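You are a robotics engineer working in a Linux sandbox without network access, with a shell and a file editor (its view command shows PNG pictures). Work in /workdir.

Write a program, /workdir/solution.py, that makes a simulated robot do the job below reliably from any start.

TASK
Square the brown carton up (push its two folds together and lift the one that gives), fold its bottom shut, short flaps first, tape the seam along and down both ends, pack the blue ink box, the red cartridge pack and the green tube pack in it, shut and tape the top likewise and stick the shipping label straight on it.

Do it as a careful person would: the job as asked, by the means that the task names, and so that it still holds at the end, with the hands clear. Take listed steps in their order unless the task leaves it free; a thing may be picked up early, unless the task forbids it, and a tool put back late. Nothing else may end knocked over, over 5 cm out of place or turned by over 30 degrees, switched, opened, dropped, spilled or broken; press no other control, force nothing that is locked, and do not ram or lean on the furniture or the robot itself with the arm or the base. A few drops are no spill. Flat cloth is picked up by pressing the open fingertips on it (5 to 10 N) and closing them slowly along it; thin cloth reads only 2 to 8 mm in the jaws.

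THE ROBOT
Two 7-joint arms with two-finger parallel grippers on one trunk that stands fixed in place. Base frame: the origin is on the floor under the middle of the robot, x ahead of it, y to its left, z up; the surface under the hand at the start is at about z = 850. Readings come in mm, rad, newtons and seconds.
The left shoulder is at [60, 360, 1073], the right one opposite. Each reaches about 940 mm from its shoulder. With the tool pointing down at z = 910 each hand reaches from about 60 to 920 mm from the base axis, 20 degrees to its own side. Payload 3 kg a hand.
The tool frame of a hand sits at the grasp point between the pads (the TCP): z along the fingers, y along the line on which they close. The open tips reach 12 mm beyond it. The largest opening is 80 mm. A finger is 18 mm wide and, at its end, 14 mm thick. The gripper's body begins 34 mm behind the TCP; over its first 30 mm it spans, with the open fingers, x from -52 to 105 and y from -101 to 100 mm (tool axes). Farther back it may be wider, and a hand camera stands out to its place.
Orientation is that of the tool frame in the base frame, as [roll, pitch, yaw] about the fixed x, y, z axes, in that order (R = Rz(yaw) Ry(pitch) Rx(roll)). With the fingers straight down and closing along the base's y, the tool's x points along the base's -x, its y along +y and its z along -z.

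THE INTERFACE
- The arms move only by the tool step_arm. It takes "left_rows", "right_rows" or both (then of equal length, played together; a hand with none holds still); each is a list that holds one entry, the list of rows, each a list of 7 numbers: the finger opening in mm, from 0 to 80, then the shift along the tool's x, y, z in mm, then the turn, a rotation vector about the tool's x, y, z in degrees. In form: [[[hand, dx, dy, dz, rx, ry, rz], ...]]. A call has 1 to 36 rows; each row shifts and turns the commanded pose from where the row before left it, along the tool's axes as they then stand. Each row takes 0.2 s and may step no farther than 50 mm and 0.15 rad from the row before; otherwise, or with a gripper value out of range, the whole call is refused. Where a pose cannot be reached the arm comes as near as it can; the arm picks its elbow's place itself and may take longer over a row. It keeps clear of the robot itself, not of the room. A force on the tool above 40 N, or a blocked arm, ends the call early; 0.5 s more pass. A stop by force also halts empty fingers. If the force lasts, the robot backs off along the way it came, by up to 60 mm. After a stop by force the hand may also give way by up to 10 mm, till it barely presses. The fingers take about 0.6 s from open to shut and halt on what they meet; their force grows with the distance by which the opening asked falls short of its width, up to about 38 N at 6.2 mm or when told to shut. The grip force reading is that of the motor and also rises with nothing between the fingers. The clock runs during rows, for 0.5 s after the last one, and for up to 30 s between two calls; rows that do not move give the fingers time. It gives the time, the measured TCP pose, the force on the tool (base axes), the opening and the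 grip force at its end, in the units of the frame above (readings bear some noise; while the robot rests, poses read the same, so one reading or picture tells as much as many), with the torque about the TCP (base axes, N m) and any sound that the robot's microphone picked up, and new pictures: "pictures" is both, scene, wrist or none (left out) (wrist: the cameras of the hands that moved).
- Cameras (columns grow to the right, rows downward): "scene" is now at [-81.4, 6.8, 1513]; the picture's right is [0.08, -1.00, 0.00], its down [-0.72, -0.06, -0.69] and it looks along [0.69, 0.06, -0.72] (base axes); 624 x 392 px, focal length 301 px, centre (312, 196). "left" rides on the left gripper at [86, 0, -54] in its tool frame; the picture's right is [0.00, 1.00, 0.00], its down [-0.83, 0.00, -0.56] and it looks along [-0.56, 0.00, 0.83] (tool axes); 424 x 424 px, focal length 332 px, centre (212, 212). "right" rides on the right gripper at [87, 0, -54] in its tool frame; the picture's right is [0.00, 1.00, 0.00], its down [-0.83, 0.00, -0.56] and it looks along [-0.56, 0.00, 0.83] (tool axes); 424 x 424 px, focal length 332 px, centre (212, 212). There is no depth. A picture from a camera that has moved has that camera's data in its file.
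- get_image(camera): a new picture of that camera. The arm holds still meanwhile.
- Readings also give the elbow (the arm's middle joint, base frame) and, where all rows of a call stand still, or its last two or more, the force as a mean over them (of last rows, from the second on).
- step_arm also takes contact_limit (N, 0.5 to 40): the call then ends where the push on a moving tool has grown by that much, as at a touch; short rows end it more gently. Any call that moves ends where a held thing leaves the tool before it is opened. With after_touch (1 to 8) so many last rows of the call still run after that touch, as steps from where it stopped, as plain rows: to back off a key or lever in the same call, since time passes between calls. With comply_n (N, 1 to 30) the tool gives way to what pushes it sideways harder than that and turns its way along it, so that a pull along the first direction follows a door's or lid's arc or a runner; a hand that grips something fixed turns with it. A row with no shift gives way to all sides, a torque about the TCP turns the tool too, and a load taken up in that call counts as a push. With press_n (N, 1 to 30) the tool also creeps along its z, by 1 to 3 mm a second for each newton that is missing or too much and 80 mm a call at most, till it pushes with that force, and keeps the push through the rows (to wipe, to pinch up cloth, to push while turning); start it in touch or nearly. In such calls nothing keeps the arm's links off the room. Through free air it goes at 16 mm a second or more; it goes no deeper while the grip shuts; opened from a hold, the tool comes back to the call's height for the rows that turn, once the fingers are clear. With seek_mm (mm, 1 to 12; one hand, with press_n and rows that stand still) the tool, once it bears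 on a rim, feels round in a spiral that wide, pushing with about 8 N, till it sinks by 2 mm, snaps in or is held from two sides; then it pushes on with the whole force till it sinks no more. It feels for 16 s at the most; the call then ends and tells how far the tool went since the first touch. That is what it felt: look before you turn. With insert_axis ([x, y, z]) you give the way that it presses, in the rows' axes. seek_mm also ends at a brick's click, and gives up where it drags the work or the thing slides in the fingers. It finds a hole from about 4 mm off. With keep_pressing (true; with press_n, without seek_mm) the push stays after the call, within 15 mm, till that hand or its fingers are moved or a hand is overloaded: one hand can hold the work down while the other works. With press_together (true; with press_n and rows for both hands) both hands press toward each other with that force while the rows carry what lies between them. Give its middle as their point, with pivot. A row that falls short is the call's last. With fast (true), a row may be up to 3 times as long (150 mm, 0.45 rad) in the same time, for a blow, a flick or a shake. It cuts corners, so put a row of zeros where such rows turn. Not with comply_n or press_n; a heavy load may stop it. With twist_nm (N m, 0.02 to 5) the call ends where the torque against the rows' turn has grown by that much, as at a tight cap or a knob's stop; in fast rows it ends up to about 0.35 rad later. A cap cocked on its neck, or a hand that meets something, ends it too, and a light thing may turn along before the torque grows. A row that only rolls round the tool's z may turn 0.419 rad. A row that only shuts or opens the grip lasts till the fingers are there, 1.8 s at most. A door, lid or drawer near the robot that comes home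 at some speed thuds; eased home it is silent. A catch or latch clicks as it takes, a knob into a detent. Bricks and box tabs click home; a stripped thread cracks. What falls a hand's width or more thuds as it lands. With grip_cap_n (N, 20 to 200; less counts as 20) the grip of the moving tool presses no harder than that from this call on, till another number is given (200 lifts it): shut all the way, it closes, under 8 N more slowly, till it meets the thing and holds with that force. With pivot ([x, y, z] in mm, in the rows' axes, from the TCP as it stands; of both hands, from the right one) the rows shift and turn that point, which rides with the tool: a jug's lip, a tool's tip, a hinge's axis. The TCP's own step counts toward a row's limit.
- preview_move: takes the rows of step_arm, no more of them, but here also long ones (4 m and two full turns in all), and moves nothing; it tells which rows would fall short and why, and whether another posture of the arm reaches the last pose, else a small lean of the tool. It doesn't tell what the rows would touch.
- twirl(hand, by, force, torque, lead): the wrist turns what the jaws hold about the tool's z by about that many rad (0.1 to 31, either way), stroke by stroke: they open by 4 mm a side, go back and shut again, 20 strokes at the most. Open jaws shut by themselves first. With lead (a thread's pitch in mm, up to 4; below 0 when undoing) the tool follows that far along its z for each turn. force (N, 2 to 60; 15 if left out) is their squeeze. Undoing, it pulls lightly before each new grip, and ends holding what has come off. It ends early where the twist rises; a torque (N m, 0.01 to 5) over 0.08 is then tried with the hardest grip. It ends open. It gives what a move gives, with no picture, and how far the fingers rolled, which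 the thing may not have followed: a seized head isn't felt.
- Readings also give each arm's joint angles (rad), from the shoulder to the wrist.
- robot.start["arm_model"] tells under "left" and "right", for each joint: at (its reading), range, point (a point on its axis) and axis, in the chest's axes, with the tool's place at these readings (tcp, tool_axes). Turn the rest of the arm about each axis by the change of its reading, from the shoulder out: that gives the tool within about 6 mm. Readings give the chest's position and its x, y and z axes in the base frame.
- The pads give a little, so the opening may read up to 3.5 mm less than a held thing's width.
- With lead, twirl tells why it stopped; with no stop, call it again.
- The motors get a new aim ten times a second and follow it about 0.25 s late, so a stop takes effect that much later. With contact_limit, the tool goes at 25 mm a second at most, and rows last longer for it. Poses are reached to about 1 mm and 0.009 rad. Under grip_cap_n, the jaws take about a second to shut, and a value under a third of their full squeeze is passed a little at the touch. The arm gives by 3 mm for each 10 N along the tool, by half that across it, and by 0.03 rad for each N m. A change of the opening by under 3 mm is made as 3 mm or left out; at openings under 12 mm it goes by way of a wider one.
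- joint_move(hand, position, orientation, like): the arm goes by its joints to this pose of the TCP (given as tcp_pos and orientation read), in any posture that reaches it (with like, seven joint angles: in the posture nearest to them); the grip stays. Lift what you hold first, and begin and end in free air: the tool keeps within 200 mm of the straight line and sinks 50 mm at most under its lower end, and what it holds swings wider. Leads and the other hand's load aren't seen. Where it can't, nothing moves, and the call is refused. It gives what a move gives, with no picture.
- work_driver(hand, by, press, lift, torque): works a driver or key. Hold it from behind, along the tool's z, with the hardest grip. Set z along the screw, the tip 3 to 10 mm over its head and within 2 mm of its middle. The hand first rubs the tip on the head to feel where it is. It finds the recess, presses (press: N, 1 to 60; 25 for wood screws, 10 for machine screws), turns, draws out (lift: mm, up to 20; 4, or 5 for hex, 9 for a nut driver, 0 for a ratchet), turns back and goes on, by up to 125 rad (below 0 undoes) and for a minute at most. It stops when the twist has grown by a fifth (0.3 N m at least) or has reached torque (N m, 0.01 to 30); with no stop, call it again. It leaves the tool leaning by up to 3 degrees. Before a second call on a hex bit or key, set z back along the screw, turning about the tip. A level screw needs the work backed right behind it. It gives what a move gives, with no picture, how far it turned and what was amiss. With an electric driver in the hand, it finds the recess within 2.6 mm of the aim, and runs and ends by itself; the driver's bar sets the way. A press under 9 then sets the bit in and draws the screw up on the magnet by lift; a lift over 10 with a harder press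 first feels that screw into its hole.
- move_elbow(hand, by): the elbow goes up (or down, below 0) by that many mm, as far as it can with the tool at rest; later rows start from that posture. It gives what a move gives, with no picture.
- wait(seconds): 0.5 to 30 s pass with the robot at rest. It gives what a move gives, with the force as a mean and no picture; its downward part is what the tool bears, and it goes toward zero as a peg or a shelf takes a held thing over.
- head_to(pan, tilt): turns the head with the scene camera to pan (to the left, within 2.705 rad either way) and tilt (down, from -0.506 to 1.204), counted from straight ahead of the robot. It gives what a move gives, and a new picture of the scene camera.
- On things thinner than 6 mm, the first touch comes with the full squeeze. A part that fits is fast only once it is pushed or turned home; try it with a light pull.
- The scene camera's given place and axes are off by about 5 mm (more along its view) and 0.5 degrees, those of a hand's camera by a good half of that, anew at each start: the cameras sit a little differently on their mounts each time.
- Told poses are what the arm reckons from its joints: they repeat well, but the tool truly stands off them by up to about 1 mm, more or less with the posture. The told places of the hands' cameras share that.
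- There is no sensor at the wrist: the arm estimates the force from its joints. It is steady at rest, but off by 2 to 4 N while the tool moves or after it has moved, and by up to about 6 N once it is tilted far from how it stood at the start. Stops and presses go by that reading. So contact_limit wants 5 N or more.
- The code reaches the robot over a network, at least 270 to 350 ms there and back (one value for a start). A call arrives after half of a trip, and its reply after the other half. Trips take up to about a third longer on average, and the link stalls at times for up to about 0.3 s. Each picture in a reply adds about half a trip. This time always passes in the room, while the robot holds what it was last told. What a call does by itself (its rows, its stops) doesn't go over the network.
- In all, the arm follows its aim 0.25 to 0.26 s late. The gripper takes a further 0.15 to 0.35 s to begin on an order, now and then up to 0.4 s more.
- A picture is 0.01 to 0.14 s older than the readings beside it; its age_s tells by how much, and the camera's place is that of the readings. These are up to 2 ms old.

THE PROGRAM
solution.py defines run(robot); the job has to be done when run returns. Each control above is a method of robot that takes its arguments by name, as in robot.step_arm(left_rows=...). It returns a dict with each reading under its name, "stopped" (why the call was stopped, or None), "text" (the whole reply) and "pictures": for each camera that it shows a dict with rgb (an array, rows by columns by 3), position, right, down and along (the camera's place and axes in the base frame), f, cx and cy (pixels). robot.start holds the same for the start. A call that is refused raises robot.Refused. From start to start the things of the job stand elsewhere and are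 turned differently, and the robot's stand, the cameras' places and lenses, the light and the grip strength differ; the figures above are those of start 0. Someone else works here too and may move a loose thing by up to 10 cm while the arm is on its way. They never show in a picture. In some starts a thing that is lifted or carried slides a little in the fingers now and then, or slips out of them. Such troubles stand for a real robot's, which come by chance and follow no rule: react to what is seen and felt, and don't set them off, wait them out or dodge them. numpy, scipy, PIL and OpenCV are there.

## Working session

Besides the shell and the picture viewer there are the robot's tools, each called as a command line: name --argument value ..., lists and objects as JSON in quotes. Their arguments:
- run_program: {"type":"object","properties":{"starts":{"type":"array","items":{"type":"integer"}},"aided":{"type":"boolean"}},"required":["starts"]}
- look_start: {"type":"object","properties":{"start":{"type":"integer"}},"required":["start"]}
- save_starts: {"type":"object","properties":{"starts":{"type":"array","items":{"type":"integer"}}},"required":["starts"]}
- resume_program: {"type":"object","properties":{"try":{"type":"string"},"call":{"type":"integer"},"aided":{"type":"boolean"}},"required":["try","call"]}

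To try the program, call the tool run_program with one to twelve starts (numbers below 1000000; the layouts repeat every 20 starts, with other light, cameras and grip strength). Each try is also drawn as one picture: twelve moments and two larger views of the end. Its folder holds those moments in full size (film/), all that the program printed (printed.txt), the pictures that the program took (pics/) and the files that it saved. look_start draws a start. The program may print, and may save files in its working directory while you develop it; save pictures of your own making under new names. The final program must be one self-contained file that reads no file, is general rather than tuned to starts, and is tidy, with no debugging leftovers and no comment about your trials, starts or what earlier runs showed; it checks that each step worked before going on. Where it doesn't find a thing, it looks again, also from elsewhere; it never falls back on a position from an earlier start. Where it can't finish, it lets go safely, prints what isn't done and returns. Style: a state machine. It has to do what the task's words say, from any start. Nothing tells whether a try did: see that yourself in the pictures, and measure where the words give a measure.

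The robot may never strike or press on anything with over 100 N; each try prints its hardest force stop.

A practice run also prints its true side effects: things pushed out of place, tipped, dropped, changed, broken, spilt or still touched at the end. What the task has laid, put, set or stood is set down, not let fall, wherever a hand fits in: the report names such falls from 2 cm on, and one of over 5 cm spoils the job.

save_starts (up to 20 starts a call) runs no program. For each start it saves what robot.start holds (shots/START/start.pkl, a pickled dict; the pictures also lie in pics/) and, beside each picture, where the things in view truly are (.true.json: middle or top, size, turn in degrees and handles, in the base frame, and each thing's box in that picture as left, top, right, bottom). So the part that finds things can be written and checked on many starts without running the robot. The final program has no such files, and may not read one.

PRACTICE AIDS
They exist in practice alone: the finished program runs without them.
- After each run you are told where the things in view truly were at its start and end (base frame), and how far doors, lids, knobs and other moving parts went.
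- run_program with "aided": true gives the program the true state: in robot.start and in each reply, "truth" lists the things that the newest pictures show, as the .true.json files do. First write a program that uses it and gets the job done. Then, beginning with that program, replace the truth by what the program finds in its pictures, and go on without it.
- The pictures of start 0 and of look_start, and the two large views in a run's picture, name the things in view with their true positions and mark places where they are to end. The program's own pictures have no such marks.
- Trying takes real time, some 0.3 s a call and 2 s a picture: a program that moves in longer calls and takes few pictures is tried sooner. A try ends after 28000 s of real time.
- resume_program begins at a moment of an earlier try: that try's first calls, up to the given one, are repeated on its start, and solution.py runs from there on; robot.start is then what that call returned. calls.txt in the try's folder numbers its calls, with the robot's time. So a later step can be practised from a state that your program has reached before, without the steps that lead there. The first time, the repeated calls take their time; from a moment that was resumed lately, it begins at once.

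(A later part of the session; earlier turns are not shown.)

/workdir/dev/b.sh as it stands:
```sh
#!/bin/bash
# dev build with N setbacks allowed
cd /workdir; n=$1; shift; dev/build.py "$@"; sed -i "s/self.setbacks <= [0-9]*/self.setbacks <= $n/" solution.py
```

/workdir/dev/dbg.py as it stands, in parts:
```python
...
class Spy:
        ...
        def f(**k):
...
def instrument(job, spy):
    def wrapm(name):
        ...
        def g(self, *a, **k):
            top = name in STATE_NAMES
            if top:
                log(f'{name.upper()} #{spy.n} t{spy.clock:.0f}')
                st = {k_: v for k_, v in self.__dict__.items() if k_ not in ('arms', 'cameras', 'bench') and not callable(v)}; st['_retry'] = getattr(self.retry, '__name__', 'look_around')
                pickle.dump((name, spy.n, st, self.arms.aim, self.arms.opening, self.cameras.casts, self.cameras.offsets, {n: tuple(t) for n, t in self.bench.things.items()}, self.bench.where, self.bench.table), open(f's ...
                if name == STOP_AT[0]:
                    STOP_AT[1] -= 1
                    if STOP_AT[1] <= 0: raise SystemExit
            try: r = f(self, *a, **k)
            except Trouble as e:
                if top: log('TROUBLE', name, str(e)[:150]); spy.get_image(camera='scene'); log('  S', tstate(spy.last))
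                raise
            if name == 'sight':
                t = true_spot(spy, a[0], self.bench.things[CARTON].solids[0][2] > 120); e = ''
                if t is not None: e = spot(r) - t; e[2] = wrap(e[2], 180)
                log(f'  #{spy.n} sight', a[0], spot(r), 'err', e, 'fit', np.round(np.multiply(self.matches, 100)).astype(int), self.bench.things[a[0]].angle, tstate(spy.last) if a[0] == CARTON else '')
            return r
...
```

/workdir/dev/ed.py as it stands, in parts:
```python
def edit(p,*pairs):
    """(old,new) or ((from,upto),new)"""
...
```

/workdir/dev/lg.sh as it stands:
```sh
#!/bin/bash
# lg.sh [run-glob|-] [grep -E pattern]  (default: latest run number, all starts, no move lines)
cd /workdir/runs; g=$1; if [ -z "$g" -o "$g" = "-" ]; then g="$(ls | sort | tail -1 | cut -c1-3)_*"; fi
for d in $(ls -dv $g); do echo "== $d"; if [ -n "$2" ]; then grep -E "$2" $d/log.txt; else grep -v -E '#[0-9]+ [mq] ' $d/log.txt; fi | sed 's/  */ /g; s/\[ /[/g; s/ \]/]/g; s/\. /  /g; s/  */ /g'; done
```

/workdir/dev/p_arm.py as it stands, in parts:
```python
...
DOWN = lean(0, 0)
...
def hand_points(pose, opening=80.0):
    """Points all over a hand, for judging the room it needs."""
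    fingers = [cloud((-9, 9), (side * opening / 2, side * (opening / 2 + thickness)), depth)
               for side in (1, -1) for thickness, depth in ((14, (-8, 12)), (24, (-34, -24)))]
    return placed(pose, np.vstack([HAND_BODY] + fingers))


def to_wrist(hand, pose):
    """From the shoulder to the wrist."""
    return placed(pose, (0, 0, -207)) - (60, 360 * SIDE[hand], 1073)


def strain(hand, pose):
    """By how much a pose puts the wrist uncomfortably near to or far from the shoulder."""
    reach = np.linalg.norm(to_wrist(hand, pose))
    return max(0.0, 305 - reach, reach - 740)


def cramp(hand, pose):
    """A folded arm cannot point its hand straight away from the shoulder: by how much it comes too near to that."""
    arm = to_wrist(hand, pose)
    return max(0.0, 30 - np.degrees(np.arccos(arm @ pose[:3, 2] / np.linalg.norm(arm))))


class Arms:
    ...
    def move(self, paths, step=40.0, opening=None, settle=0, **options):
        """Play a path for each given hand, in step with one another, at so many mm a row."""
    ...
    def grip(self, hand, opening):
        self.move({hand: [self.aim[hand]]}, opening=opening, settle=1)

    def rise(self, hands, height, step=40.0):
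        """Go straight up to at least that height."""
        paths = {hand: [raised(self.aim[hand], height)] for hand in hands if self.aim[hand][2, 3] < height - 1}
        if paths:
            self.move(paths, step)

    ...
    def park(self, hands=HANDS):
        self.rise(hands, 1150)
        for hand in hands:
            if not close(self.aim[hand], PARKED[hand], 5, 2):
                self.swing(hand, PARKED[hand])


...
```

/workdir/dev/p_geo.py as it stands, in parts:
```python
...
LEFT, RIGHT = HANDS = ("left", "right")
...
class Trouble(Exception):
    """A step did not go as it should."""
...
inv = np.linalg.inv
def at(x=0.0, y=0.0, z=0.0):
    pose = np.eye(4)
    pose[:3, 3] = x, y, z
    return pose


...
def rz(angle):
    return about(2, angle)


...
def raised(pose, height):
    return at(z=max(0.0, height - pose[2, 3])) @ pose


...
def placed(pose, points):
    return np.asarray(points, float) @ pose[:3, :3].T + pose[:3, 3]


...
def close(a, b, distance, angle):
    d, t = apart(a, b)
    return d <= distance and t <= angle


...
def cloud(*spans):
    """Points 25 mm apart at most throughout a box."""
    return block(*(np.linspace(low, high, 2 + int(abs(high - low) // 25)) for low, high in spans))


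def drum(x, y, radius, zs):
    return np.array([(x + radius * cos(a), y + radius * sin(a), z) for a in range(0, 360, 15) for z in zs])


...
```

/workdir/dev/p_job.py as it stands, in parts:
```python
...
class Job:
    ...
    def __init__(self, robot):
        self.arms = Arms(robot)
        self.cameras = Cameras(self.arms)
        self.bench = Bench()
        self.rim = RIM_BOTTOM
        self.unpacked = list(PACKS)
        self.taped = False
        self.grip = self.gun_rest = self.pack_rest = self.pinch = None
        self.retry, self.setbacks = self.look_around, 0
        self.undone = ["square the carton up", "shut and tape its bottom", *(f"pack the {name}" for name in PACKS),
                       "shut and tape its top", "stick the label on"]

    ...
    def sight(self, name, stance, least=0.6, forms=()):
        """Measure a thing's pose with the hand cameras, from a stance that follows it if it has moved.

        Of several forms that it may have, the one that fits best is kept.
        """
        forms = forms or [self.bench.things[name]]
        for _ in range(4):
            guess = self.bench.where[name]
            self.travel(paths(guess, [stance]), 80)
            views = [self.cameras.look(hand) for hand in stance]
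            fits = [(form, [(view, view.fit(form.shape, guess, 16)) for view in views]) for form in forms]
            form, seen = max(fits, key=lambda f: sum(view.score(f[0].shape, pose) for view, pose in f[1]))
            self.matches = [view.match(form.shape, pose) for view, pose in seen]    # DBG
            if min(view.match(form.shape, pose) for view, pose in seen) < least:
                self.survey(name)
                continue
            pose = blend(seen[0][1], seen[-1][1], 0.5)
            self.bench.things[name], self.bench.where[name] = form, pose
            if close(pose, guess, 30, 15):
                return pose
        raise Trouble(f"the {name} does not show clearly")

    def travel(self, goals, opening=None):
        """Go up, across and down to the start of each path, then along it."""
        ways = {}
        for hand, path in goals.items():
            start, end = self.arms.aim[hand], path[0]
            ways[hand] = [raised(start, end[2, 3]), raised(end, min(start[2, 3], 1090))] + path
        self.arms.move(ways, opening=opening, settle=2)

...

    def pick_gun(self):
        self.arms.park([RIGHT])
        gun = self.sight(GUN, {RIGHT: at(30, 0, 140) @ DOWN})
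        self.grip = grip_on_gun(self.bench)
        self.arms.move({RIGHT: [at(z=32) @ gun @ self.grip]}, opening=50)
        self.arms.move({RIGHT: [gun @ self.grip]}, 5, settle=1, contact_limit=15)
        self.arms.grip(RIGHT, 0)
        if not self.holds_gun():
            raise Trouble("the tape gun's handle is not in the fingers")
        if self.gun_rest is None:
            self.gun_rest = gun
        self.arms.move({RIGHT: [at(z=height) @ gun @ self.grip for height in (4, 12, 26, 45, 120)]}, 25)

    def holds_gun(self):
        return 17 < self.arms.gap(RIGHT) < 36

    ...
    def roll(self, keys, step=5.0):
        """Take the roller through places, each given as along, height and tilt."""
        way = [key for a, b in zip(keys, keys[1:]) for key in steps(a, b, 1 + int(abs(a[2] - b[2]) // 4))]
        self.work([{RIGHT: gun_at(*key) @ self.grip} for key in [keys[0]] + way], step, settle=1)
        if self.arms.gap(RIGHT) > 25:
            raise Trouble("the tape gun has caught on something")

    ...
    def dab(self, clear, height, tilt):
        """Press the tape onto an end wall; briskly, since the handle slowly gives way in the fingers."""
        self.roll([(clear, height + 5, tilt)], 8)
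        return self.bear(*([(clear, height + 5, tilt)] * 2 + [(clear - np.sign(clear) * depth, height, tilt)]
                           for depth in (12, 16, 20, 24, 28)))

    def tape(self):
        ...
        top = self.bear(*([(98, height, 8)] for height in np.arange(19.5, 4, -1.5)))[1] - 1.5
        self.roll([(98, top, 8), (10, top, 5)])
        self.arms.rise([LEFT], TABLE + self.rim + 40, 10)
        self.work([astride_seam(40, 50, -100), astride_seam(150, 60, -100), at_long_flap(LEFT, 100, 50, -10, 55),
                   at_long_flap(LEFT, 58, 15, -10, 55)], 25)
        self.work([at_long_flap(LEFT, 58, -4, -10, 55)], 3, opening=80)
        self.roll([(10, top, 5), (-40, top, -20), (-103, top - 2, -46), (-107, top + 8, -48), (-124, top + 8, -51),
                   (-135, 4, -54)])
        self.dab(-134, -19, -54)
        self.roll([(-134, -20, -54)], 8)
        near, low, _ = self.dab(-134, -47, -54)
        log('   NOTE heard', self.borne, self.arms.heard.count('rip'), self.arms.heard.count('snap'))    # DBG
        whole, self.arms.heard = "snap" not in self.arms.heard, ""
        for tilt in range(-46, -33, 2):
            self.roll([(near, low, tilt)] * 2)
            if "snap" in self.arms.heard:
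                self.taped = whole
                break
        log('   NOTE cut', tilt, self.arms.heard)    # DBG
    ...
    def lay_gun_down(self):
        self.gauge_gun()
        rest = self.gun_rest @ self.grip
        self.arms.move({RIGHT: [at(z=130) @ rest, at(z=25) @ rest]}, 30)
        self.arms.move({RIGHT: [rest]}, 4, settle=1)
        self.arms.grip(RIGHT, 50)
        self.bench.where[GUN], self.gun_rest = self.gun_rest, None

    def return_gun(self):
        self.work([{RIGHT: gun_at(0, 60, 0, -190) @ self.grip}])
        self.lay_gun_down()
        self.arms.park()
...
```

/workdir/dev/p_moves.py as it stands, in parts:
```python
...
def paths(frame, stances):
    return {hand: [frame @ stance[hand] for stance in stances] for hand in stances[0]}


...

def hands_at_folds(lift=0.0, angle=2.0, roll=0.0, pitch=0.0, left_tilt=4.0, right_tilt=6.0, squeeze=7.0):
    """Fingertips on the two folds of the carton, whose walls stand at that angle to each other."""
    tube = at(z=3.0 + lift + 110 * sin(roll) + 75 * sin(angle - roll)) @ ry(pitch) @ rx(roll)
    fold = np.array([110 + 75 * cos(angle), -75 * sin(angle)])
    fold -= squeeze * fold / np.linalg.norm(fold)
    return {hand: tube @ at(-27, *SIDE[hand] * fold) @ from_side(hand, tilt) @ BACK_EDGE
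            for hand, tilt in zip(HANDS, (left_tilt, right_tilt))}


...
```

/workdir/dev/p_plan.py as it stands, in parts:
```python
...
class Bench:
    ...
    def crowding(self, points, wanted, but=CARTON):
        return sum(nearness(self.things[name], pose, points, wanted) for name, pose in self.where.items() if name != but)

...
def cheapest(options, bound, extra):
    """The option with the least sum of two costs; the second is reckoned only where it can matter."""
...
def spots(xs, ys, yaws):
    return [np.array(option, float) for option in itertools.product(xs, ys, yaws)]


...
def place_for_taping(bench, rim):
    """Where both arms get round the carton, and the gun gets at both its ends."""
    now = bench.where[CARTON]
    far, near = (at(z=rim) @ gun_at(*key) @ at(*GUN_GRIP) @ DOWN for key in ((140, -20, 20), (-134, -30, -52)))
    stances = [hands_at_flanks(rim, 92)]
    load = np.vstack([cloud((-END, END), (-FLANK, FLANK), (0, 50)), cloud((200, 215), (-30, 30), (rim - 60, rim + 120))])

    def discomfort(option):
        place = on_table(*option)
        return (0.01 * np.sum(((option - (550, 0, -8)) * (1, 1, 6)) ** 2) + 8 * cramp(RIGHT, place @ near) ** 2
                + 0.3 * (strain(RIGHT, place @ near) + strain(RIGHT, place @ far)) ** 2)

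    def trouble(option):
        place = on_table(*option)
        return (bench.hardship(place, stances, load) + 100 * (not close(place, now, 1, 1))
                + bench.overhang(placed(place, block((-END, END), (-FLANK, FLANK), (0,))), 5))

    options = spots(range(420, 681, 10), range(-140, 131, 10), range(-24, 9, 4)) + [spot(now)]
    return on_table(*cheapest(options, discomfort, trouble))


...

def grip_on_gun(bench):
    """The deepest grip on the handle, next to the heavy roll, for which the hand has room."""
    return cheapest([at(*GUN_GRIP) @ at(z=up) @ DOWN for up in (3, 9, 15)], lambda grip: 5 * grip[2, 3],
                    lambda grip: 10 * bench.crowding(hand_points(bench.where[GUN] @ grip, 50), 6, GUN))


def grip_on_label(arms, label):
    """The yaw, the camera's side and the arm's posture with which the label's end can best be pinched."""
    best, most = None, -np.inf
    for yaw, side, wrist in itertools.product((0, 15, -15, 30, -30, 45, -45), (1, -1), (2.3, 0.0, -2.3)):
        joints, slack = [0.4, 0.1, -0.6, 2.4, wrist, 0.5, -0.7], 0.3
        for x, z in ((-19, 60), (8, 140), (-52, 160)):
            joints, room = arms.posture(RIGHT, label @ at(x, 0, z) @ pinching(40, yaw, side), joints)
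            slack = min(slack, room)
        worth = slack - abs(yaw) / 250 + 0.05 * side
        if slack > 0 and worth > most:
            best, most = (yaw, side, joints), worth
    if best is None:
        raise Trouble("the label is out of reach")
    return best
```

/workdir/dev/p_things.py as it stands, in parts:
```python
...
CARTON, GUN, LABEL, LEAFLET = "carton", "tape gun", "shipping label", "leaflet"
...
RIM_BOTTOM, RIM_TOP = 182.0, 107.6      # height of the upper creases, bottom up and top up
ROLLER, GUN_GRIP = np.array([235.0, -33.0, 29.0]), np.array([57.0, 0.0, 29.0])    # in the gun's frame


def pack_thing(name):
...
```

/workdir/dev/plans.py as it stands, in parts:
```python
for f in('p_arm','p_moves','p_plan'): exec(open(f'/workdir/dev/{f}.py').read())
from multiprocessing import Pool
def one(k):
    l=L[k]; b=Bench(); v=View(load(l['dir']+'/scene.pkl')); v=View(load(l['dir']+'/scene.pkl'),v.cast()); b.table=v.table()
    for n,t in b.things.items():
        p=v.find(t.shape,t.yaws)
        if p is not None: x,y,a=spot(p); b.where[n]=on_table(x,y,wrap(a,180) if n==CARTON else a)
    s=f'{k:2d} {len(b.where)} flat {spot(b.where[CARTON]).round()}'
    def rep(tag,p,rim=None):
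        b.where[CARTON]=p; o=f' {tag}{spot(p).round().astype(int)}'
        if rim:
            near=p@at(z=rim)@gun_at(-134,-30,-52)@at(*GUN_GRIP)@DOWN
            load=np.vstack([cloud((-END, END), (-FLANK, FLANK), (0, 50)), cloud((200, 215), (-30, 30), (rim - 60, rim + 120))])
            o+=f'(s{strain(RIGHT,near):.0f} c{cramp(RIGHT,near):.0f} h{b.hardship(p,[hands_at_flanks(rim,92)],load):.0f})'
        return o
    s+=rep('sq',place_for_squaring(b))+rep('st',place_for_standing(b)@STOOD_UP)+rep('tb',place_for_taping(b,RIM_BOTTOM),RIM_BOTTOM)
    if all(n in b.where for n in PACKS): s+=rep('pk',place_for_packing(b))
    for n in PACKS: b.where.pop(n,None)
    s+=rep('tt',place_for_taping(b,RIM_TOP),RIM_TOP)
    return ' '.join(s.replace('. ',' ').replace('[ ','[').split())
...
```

resume_program --try "053_start41" --call 69 --aided true

```text
start 41: the program ran to its end; ended at 315 s after 53 calls; force stops 0; side effects: none; picture: runs/054_start41/film.png
truly, at the start (base frame, mm): brown carton middle [550.0, 25.0, 852.0], turned -90.0 degrees; blue ink box middle [444.0, 206.0, 872.0], turned -87.0 degrees; brown carton inside top [503.0, 25.0, 928.0], turned -90.0 degrees; red cartridge pack middle [683.0, 176.0, 867.0], turned 10.0 degrees; green tube pack middle [662.0, 341.0, 863.0], turned 179.0 degrees; shipping label middle [575.0, -490.0, 925.0], turned -90.0 degrees; brown carton back top flap middle [641.0, -125.0, 861.0], turned to 0.0 degrees (shut 90.0, open 0.0); brown carton back wall middle [550.0, -125.0, 861.0], turned to 178.0 degrees (shut 90.0, open 0.0); brown carton left top flap middle [637.0, 60.0, 858.0], turned to 0.0 degrees (shut 90.0, open 0.0); brown carton left wall middle [550.0, 60.0, 858.0],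 turned to 2.0 degrees (shut 90.0, open 0.0); brown carton left bottom flap middle [463.0, 60.0, 858.0], turned to 0.0 degrees (shut 90.0, open 0.0); brown carton back bottom flap middle [459.0, -125.0, 861.0], turned to 0.0 degrees (shut 90.0, open 0.0); brown carton front top flap middle [641.0, 25.0, 852.0], turned to 0.0 degrees (shut 90.0, open 0.0); red tape gun middle [569.0, -351.0, 879.0], turned 10.0 degrees; brown carton front bottom flap middle [459.0, 25.0, 852.0], turned to 0.0 degrees (shut 90.0, open 0.0); carton leaflet middle [919.0, -20.0, 983.0], turned -90.0 degrees
truly, at the end (base frame, mm): brown carton middle [560.0, 86.0, 979.0], turned 174.0 degrees; blue ink box middle [444.0, 206.0, 872.0], turned -87.0 degrees; brown carton inside top [551.0, 10.0, 1026.0], turned 174.0 degrees; red cartridge pack middle [683.0, 176.0, 867.0], turned 10.0 degrees; green tube pack middle [662.0, 341.0, 863.0], turned 179.0 degrees; shipping label middle [575.0, -490.0, 925.0], turned -90.0 degrees; brown carton front bottom flap middle [556.0, 48.0, 1032.0], turned to 90.2 degrees (shut 90.0, open 0.0); brown carton back bottom flap middle [548.0, -29.0, 1032.0], turned to 90.0 degrees (shut 90.0, open 0.0); brown carton back wall middle [544.0, -67.0, 979.0], turned to 89.5 degrees (shut 90.0, open 0.0); brown carton right bottom flap middle [479.0, 18.0, 1028.0], turned to 89.9 degrees (shut 90.0, open 0.0); brown carton left bottom flap middle [625.0, 1.0, 1028.0], turned to 89.9 degrees (shut 90.0, open 0.0); brown carton right wall middle [441.0, 22.0, 979.0], turned to 90.5 degrees (shut 90.0, open 0.0); brown carton left wall middle [663.0, -3.0, 979.0], turned to 90.5 degrees (shut 90.0, open 0.0); brown carton front top flap middle [560.0, 86.0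, 888.0], turned to 0.1 degrees (shut 90.0, open 0.0); brown carton back top flap middle [544.0, -66.0, 888.0], turned to 0.7 degrees (shut 90.0, open 0.0); red tape gun middle [575.0, -348.0, 879.0], turned 11.0 degrees
truly, parts that move: brown carton back top flap turns from 90 (shut) to 0 (open) degrees: 0 at the start, -0.3 to 1.5 on the way, 0.7 at the end; brown carton back wall turns from 90 (shut) to 0 (open) degrees: 178 at the start, 52.8 to 178 on the way, 89.5 at the end; brown carton left top flap turns from 90 (shut) to 0 (open) degrees: 0 at the start, 0 to 0 on the way, 0 at the end; brown carton left wall turns from 90 (shut) to 0 (open) degrees: 2 at the start, 2 to 127.2 on the way, 90.5 at the end; brown carton left bottom flap turns from 90 (shut) to 0 (open) degrees: 0 at the start, 0 to 90.2 on the way, 89.9 at the end; brown carton back bottom flap turns from 90 (shut) to 0 (open) degrees: 0 at the start, 0 to 90.3 on the way, 90 at the end; brown carton front top flap turns from 90 (shut) to 0 (open) degrees: 0 at the start, -0.6 to 0.1 on the way, 0.1 at the end; brown carton front bottom flap turns from 90 (shut) to 0 (open) degrees: 0 at the start, 0 to 90.3 on the way, 90.2 at the end
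```

```bash
cd /workdir && dev/lg.sh - ' T | m r|NOTE|^[A-Z]' | sed -n '1,/^RETURN/p' | cut -c1-130
```

```text
== 054_start41
 #70 m r[659.2 -191.4 1256.7] F[1 -2 -3.3] g22.0
NOTE force 23.8
TAPE #70 t196
 #71 m r[776.3 -34 1151.3] F[4.8 -1.2 -1.5] g22.0
 #72 m r[769.6 -33.1 1150.3] F[3.7 -2.6 -1.8] g22.0
 #73 T heard: rip
 #73 m r[758.7 -33.1 1146.7] F[9 -1.2 -1.6] g22.3
 #74 m r[769.3 -33.3 1151.7] F[0.6 0.1 -2.6] g22.0
 #75 m r[769.3 -33.3 1180.5] F[4.1 -1.5 -3.9] g22.0
 #76 T heard: rip
 #76 m r[758.8 -33.2 1176.1] F[10.2 -1.1 -2.3] g22.3
 #77 m r[702.5 -24.8 1226.6] F[4.5 -0.6 -2.5] g22.0
 #78 m r[702.3 -24.8 1224.8] F[4.1 -1.4 -2.9] g22.0
 #79 m r[702.2 -24.9 1223.1] F[3.9 -0.6 -1.8] g22.0
 #80 m r[702.9 -24.9 1221.8] F[3.3 -1 -2.] g22.0
 #81 m r[702.5 -24.9 1220.4] F[3.3 -0.2 -1.9] g22.0
 #82 m r[702.5 -24.5 1219.2] F[3.4 -0.3 -1.8] g22.0
 #83 m r[702.6 -25 1218.2] F[3.7 -0.2 0.1] g22.0
 #84 T heard: rip
 #84 m r[702.2 -24.9 1217.6] F[3.8 -0.3 3.3] g22.0
 #85 T heard: rip, rip, rip
 #85 m r[606.2 -13.2 1220.] F[5.7 -0.8 6.4] g22.0
 #89 T heard: rip, rip, rip
 #89 m r[450.5 5.6 1220.7] F[6 0 7.4] g22.0
 #90 T heard: rip, rip, rip
 #90 m r[308.9 23.1 1189.2] F[3.7 -1 -2.4] g22.0
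 #91 m r[290.7 25.1 1170.2] F[4.9 0.6 -2.5] g22.0
 #92 m r[291.3 25.4 1152.2] F[3.4 -0.4 -1.] g22.0
 #93 m r[302.6 24 1146.5] F[0.5 -1.7 -1.6] g22.0
 #94 m r[306.7 23 1146.4] F[-2.1 1.6 -3.] g22.3
 #95 T heard: rip
 #95 m r[310.7 22.9 1147.] F[-2 0.2 -3.6] g22.7
 #96 m r[291.6 24.7 1145.8] F[5.4 0.2 -2.2] g23.0
 #97 m r[291.8 25.1 1124.] F[4.4 -0.5 -0.2] g22.7
 #98 m r[303.4 23.5 1119.] F[1.9 -0.8 -0.9] g22.7
 #99 m r[307 23.2 1118.7] F[3.4 0.9 -1.1] g22.7
 #100 T heard: rip
 #100 m r[310.9 23.2 1118.4] F[-0.7 0.4 -1.1] g23.0
 NOTE heard [119 -44][119 -14][98 10.5][-114 -19][-114 -47] 13 0
 #101 m r[330.6 20.8 1134.7] F[-0.1 -1.6 -3.6] g23.0
 #102 T heard: snap
 #102 m r[335.3 20.3 1138.4] F[-1.4 -0.8 -1.8] g23.0
 NOTE cut -44 heard: snap
 #103 m r[305.4 23.5 1138.8] F[6 0 -3.3] g23.0
 #104 m r[386 13.3 1274.6] F[2.2 -1.1 -3.4] g22.0
RETURN_GUN #104 t279
```

```bash
cd /workdir && cat > /tmp/e.py <<'E'
import sys; sys.path.insert(0,'/workdir/dev')
from ed import edit
edit('p_job.py',('(12, 16, 20, 24, 28)','(13, 19, 25, 30)'),('self.dab(-134, -19, -54)','self.dab(-133, -17, -54)'),
('self.roll([(-134, -20, -54)], 8)','self.roll([(-133, -18, -54)], 8)'),('self.dab(-134, -47, -54)','self.dab(-133, -44, -54)'),
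(('    def pick_gun(','    def holds_gun'),'''    def grasp_gun(self, grip):
        self.grip = grip
        handle = self.bench.where[GUN] @ grip
        self.arms.move({RIGHT: [handle @ at(z=-36)]}, opening=50)
        self.arms.move({RIGHT: [handle]}, 5, settle=1, contact_limit=15)
        self.arms.grip(RIGHT, 0)
        if not self.holds_gun():
            raise Trouble("the tape gun's handle is not in the fingers")

    def pick_gun(self):
        """Take the gun well down its handle; where the hand has no room for that, slide the gun aside first."""
        self.arms.park([RIGHT])
        gun = self.sight(GUN, ABOVE_GUN)
        place = place_for_gun(self.bench, gun)
        if not close(place, gun, 1, 1):
            self.grasp_gun(SHALLOW_GRIP)
            self.arms.move({RIGHT: [at(z=1) @ gun @ self.grip, at(z=1) @ place @ self.grip]}, 5, settle=1)
            self.arms.grip(RIGHT, 50)
            gun = self.sight(GUN, ABOVE_GUN)
        self.grasp_gun(DEEP_GRIP)
        if self.gun_rest is None:
            self.gun_rest = gun
        self.arms.move({RIGHT: [in_reach(RIGHT, at(z=height) @ gun @ self.grip) for height in (4, 12, 26, 45, 100)]}, 25)

'''),
('[at(z=130) @ rest, at(z=25) @ rest]','[in_reach(RIGHT, at(z=height) @ rest) for height in (110, 25)]'),
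('''            ways[hand] = [raised(start, end[2, 3]), raised(end, min(start[2, 3], 1090))] + path''',
'''            ways[hand] = [in_reach(hand, pose) for pose in (raised(start, end[2, 3]), raised(end, min(start[2, 3], 1090)))] + path'''),
('''            self.travel(paths(guess, [stance]), 80)
''','''            self.travel({hand: [in_reach(hand, guess @ pose)] for hand, pose in stance.items()}, 80)
'''))
edit('p_arm.py',('def cramp(','''def in_reach(hand, pose):
    """A pose in free air, drawn level toward the shoulder if the arm would have to stretch for it."""
    x, y, z = to_wrist(hand, pose)
    excess = max(0.0, 1 - np.sqrt(780 ** 2 - z ** 2) / np.hypot(x, y))
    return at(-excess * x, -excess * y) @ pose


def cramp('''),
('{hand: [raised(self.aim[hand], height)] for hand in hands if self.aim[hand][2, 3] < height - 1}',
 '''{hand: [in_reach(hand, raised(self.aim[hand], height))]
                 for hand in hands if self.aim[hand][2, 3] < height - 1}'''))
edit('p_moves.py',('def hands_at_folds(','''ABOVE_GUN = {RIGHT: at(30, 0, 140) @ DOWN}
DEEP_GRIP, SHALLOW_GRIP = (at(*GUN_GRIP) @ at(z=up) @ DOWN for up in (3, 15))    # next to the heavy roll


def hands_at_folds('''))
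edit('p_plan.py',(('def grip_on_gun','def grip_on_label'),'''def place_for_gun(bench, home):
    """The place nearest to its own at which the gun's handle can be gripped well down."""
    hand = hand_points(DEEP_GRIP, 50)
    body = np.vstack([drum(126, 25, 55, (30,)), cloud((-60, 247), (-11, 11), (30, 30)), cloud((180, 247), (-46, 0), (30, 30))])

    def place(shift):
        return home @ at(90 + shift[0], shift[1]) @ rz(shift[2]) @ at(-90)

    def effort(shift):
        return 40 * shift.any() + np.linalg.norm(shift * (1, 1, 2)) + max(0, np.hypot(*shift[:2]) - 35) ** 2

    return place(cheapest(spots(range(-60, 61, 5), range(-60, 61, 5), range(-20, 21, 5)), effort,
                          lambda s: 5 * bench.crowding(placed(place(s), np.vstack([hand, body])), 8, GUN)))


'''),('at(*GUN_GRIP) @ DOWN for key','DEEP_GRIP for key'))
edit('dbg.py',("try: r = f(self, *a, **k)","try: r = f(self, *a, **k)"))
E
python3 /tmp/e.py; sed -i "s/    if all(n in b.where for n in PACKS): s+=/    g=b.where[GUN]; q=place_for_gun(b,g); s+=f' gun{spot(inv(g@at(90))@q@at(90)).round().astype(int)} r{np.linalg.norm(to_wrist(RIGHT,q@DEEP_GRIP)):.0f}'\n&/" dev/plans.py; dev/py.sh /workdir/dev/plans.py | grep -o -E '^[0-9]+|gun[^p]*' | paste - - | tr '\n' ';'; dev/b.sh 1
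```

```text
0	gun[0 0 0] r781 ;1	gun[-15 30 -15] r454 ;2	gun[0 15 -5] r565 ;3	gun[-10 25 -15] r469 ;4	gun[0 0 0] r846 ;5	gun[0 0 0] r463 ;6	gun[-10 0 -5] r475 ;7	gun[5 30 -5] r505 ;8	gun[0 0 0] r590 ;9	gun[0 0 0] r578 ;10	gun[0 0 0] r362 ;11	gun[0 0 0] r500 ;12	gun[-15 30 -15] r405 ;13	gun[-15 30 -15] r565 ;14	gun[0 0 0] r439 ;15	gun[0 0 0] r452 ;16	gun[0 0 0] r360 ;17	gun[0 30 -5] r484 ;18	gun[0 0 0] r511 ;19	gun[0 0 0] r513 ;1410 lines
```

```bash
cd /workdir && cat > /tmp/e.py <<'E'
import sys; sys.path.insert(0,'/workdir/dev')
from ed import edit
edit('p_job.py',(('    def pick_gun(','    def holds_gun'),'''    def slide_gun(self, place):
        self.grasp_gun(SHALLOW_GRIP)
        self.arms.move({RIGHT: [place @ self.grip]}, 5, settle=1)
        self.arms.grip(RIGHT, 50)
        self.bench.where[GUN] = place
        return self.sight(GUN, ABOVE_GUN)

    def pick_gun(self):
        """Take the gun well down its handle; where the hand cannot get at that, slide the gun aside first."""
        self.arms.park([RIGHT])
        home = gun = self.sight(GUN, ABOVE_GUN)
        place = place_for_gun(self.bench, home)
        if not close(place, home, 1, 1):
            gun = self.slide_gun(place)
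        self.grasp_gun(DEEP_GRIP)
        if self.gun_rest is None:
            self.gun_home, self.gun_rest = home, gun
        self.arms.move({RIGHT: [in_reach(RIGHT, at(z=height) @ gun @ self.grip) for height in (4, 12, 26, 45, 100)]}, 25)

'''),
('''        self.bench.where[GUN], self.gun_rest = self.gun_rest, None
''','''        self.bench.where[GUN], self.gun_rest = self.gun_rest, None
        if not close(self.bench.where[GUN] @ GUN_MIDDLE, self.gun_home @ GUN_MIDDLE, 22, 12):
            self.sight(GUN, ABOVE_GUN)
            self.slide_gun(self.gun_home)
'''),('self.grip = self.gun_rest =','self.grip = self.gun_home = self.gun_rest ='))
edit('p_moves.py',(('DEEP_GRIP, SHALLOW_GRIP','def hands_at_folds('),'''DEEP_GRIP = at(*GUN_GRIP) @ at(z=3) @ DOWN    # next to the heavy roll
SHALLOW_GRIP = at(-10, 0, 44) @ DOWN


'''))
edit('p_things.py',('''    # in the gun's frame
''','''    # in the gun's frame
GUN_MIDDLE = at(90)
'''))
edit('p_plan.py',(('def place_for_gun','def grip_on_label'),'''def place_for_gun(bench, home):
    """The place nearest to its own at which the gun's handle can be gripped well down."""
    points = np.vstack([hand_points(DEEP_GRIP, 50), drum(126, 25, 55, (30,)), cloud((-60, 247), (-11, 11), (30, 30)),
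                        cloud((180, 247), (-46, 0), (30, 30))])

    def place(shift):
        return home @ GUN_MIDDLE @ at(*shift[:2]) @ rz(shift[2]) @ inv(GUN_MIDDLE)

    def trouble(shift):
        return 5 * bench.crowding(placed(place(shift), points), 8, GUN) + 0.05 * strain(RIGHT, place(shift) @ DEEP_GRIP) ** 2

    shifts = spots(range(-120, 61, 10), range(-60, 61, 10), (-10, 0, 10))
    return place(cheapest(shifts, lambda s: 40 * s.any() + np.linalg.norm(s * (1, 1, 2)), trouble))


'''))
E
python3 /tmp/e.py; dev/py.sh /workdir/dev/plans.py | grep -o -E '^[0-9]+|gun[^p]*' | paste - - | tr '\n' ';'; dev/b.sh 1
```

```text
0	gun[-20 20 0] r752 ;1	gun[-20 30 -10] r449 ;2	gun[0 20 0] r565 ;3	gun[-20 30 -10] r458 ;4	gun[-70 60 -10] r755 ;5	gun[0 0 0] r463 ;6	gun[-20 0 0] r465 ;7	gun[ 0 30 -10] r500 ;8	gun[0 0 0] r590 ;9	gun[0 0 0] r578 ;10	gun[0 0 0] r362 ;11	gun[0 0 0] r500 ;12	gun[-20 40 -10] r398 ;13	gun[-30 40 -10] r549 ;14	gun[0 0 0] r439 ;15	gun[0 0 0] r452 ;16	gun[0 0 0] r360 ;17	gun[10 30 0] r494 ;18	gun[0 0 0] r511 ;19	gun[0 0 0] r513 ;1419 lines
```

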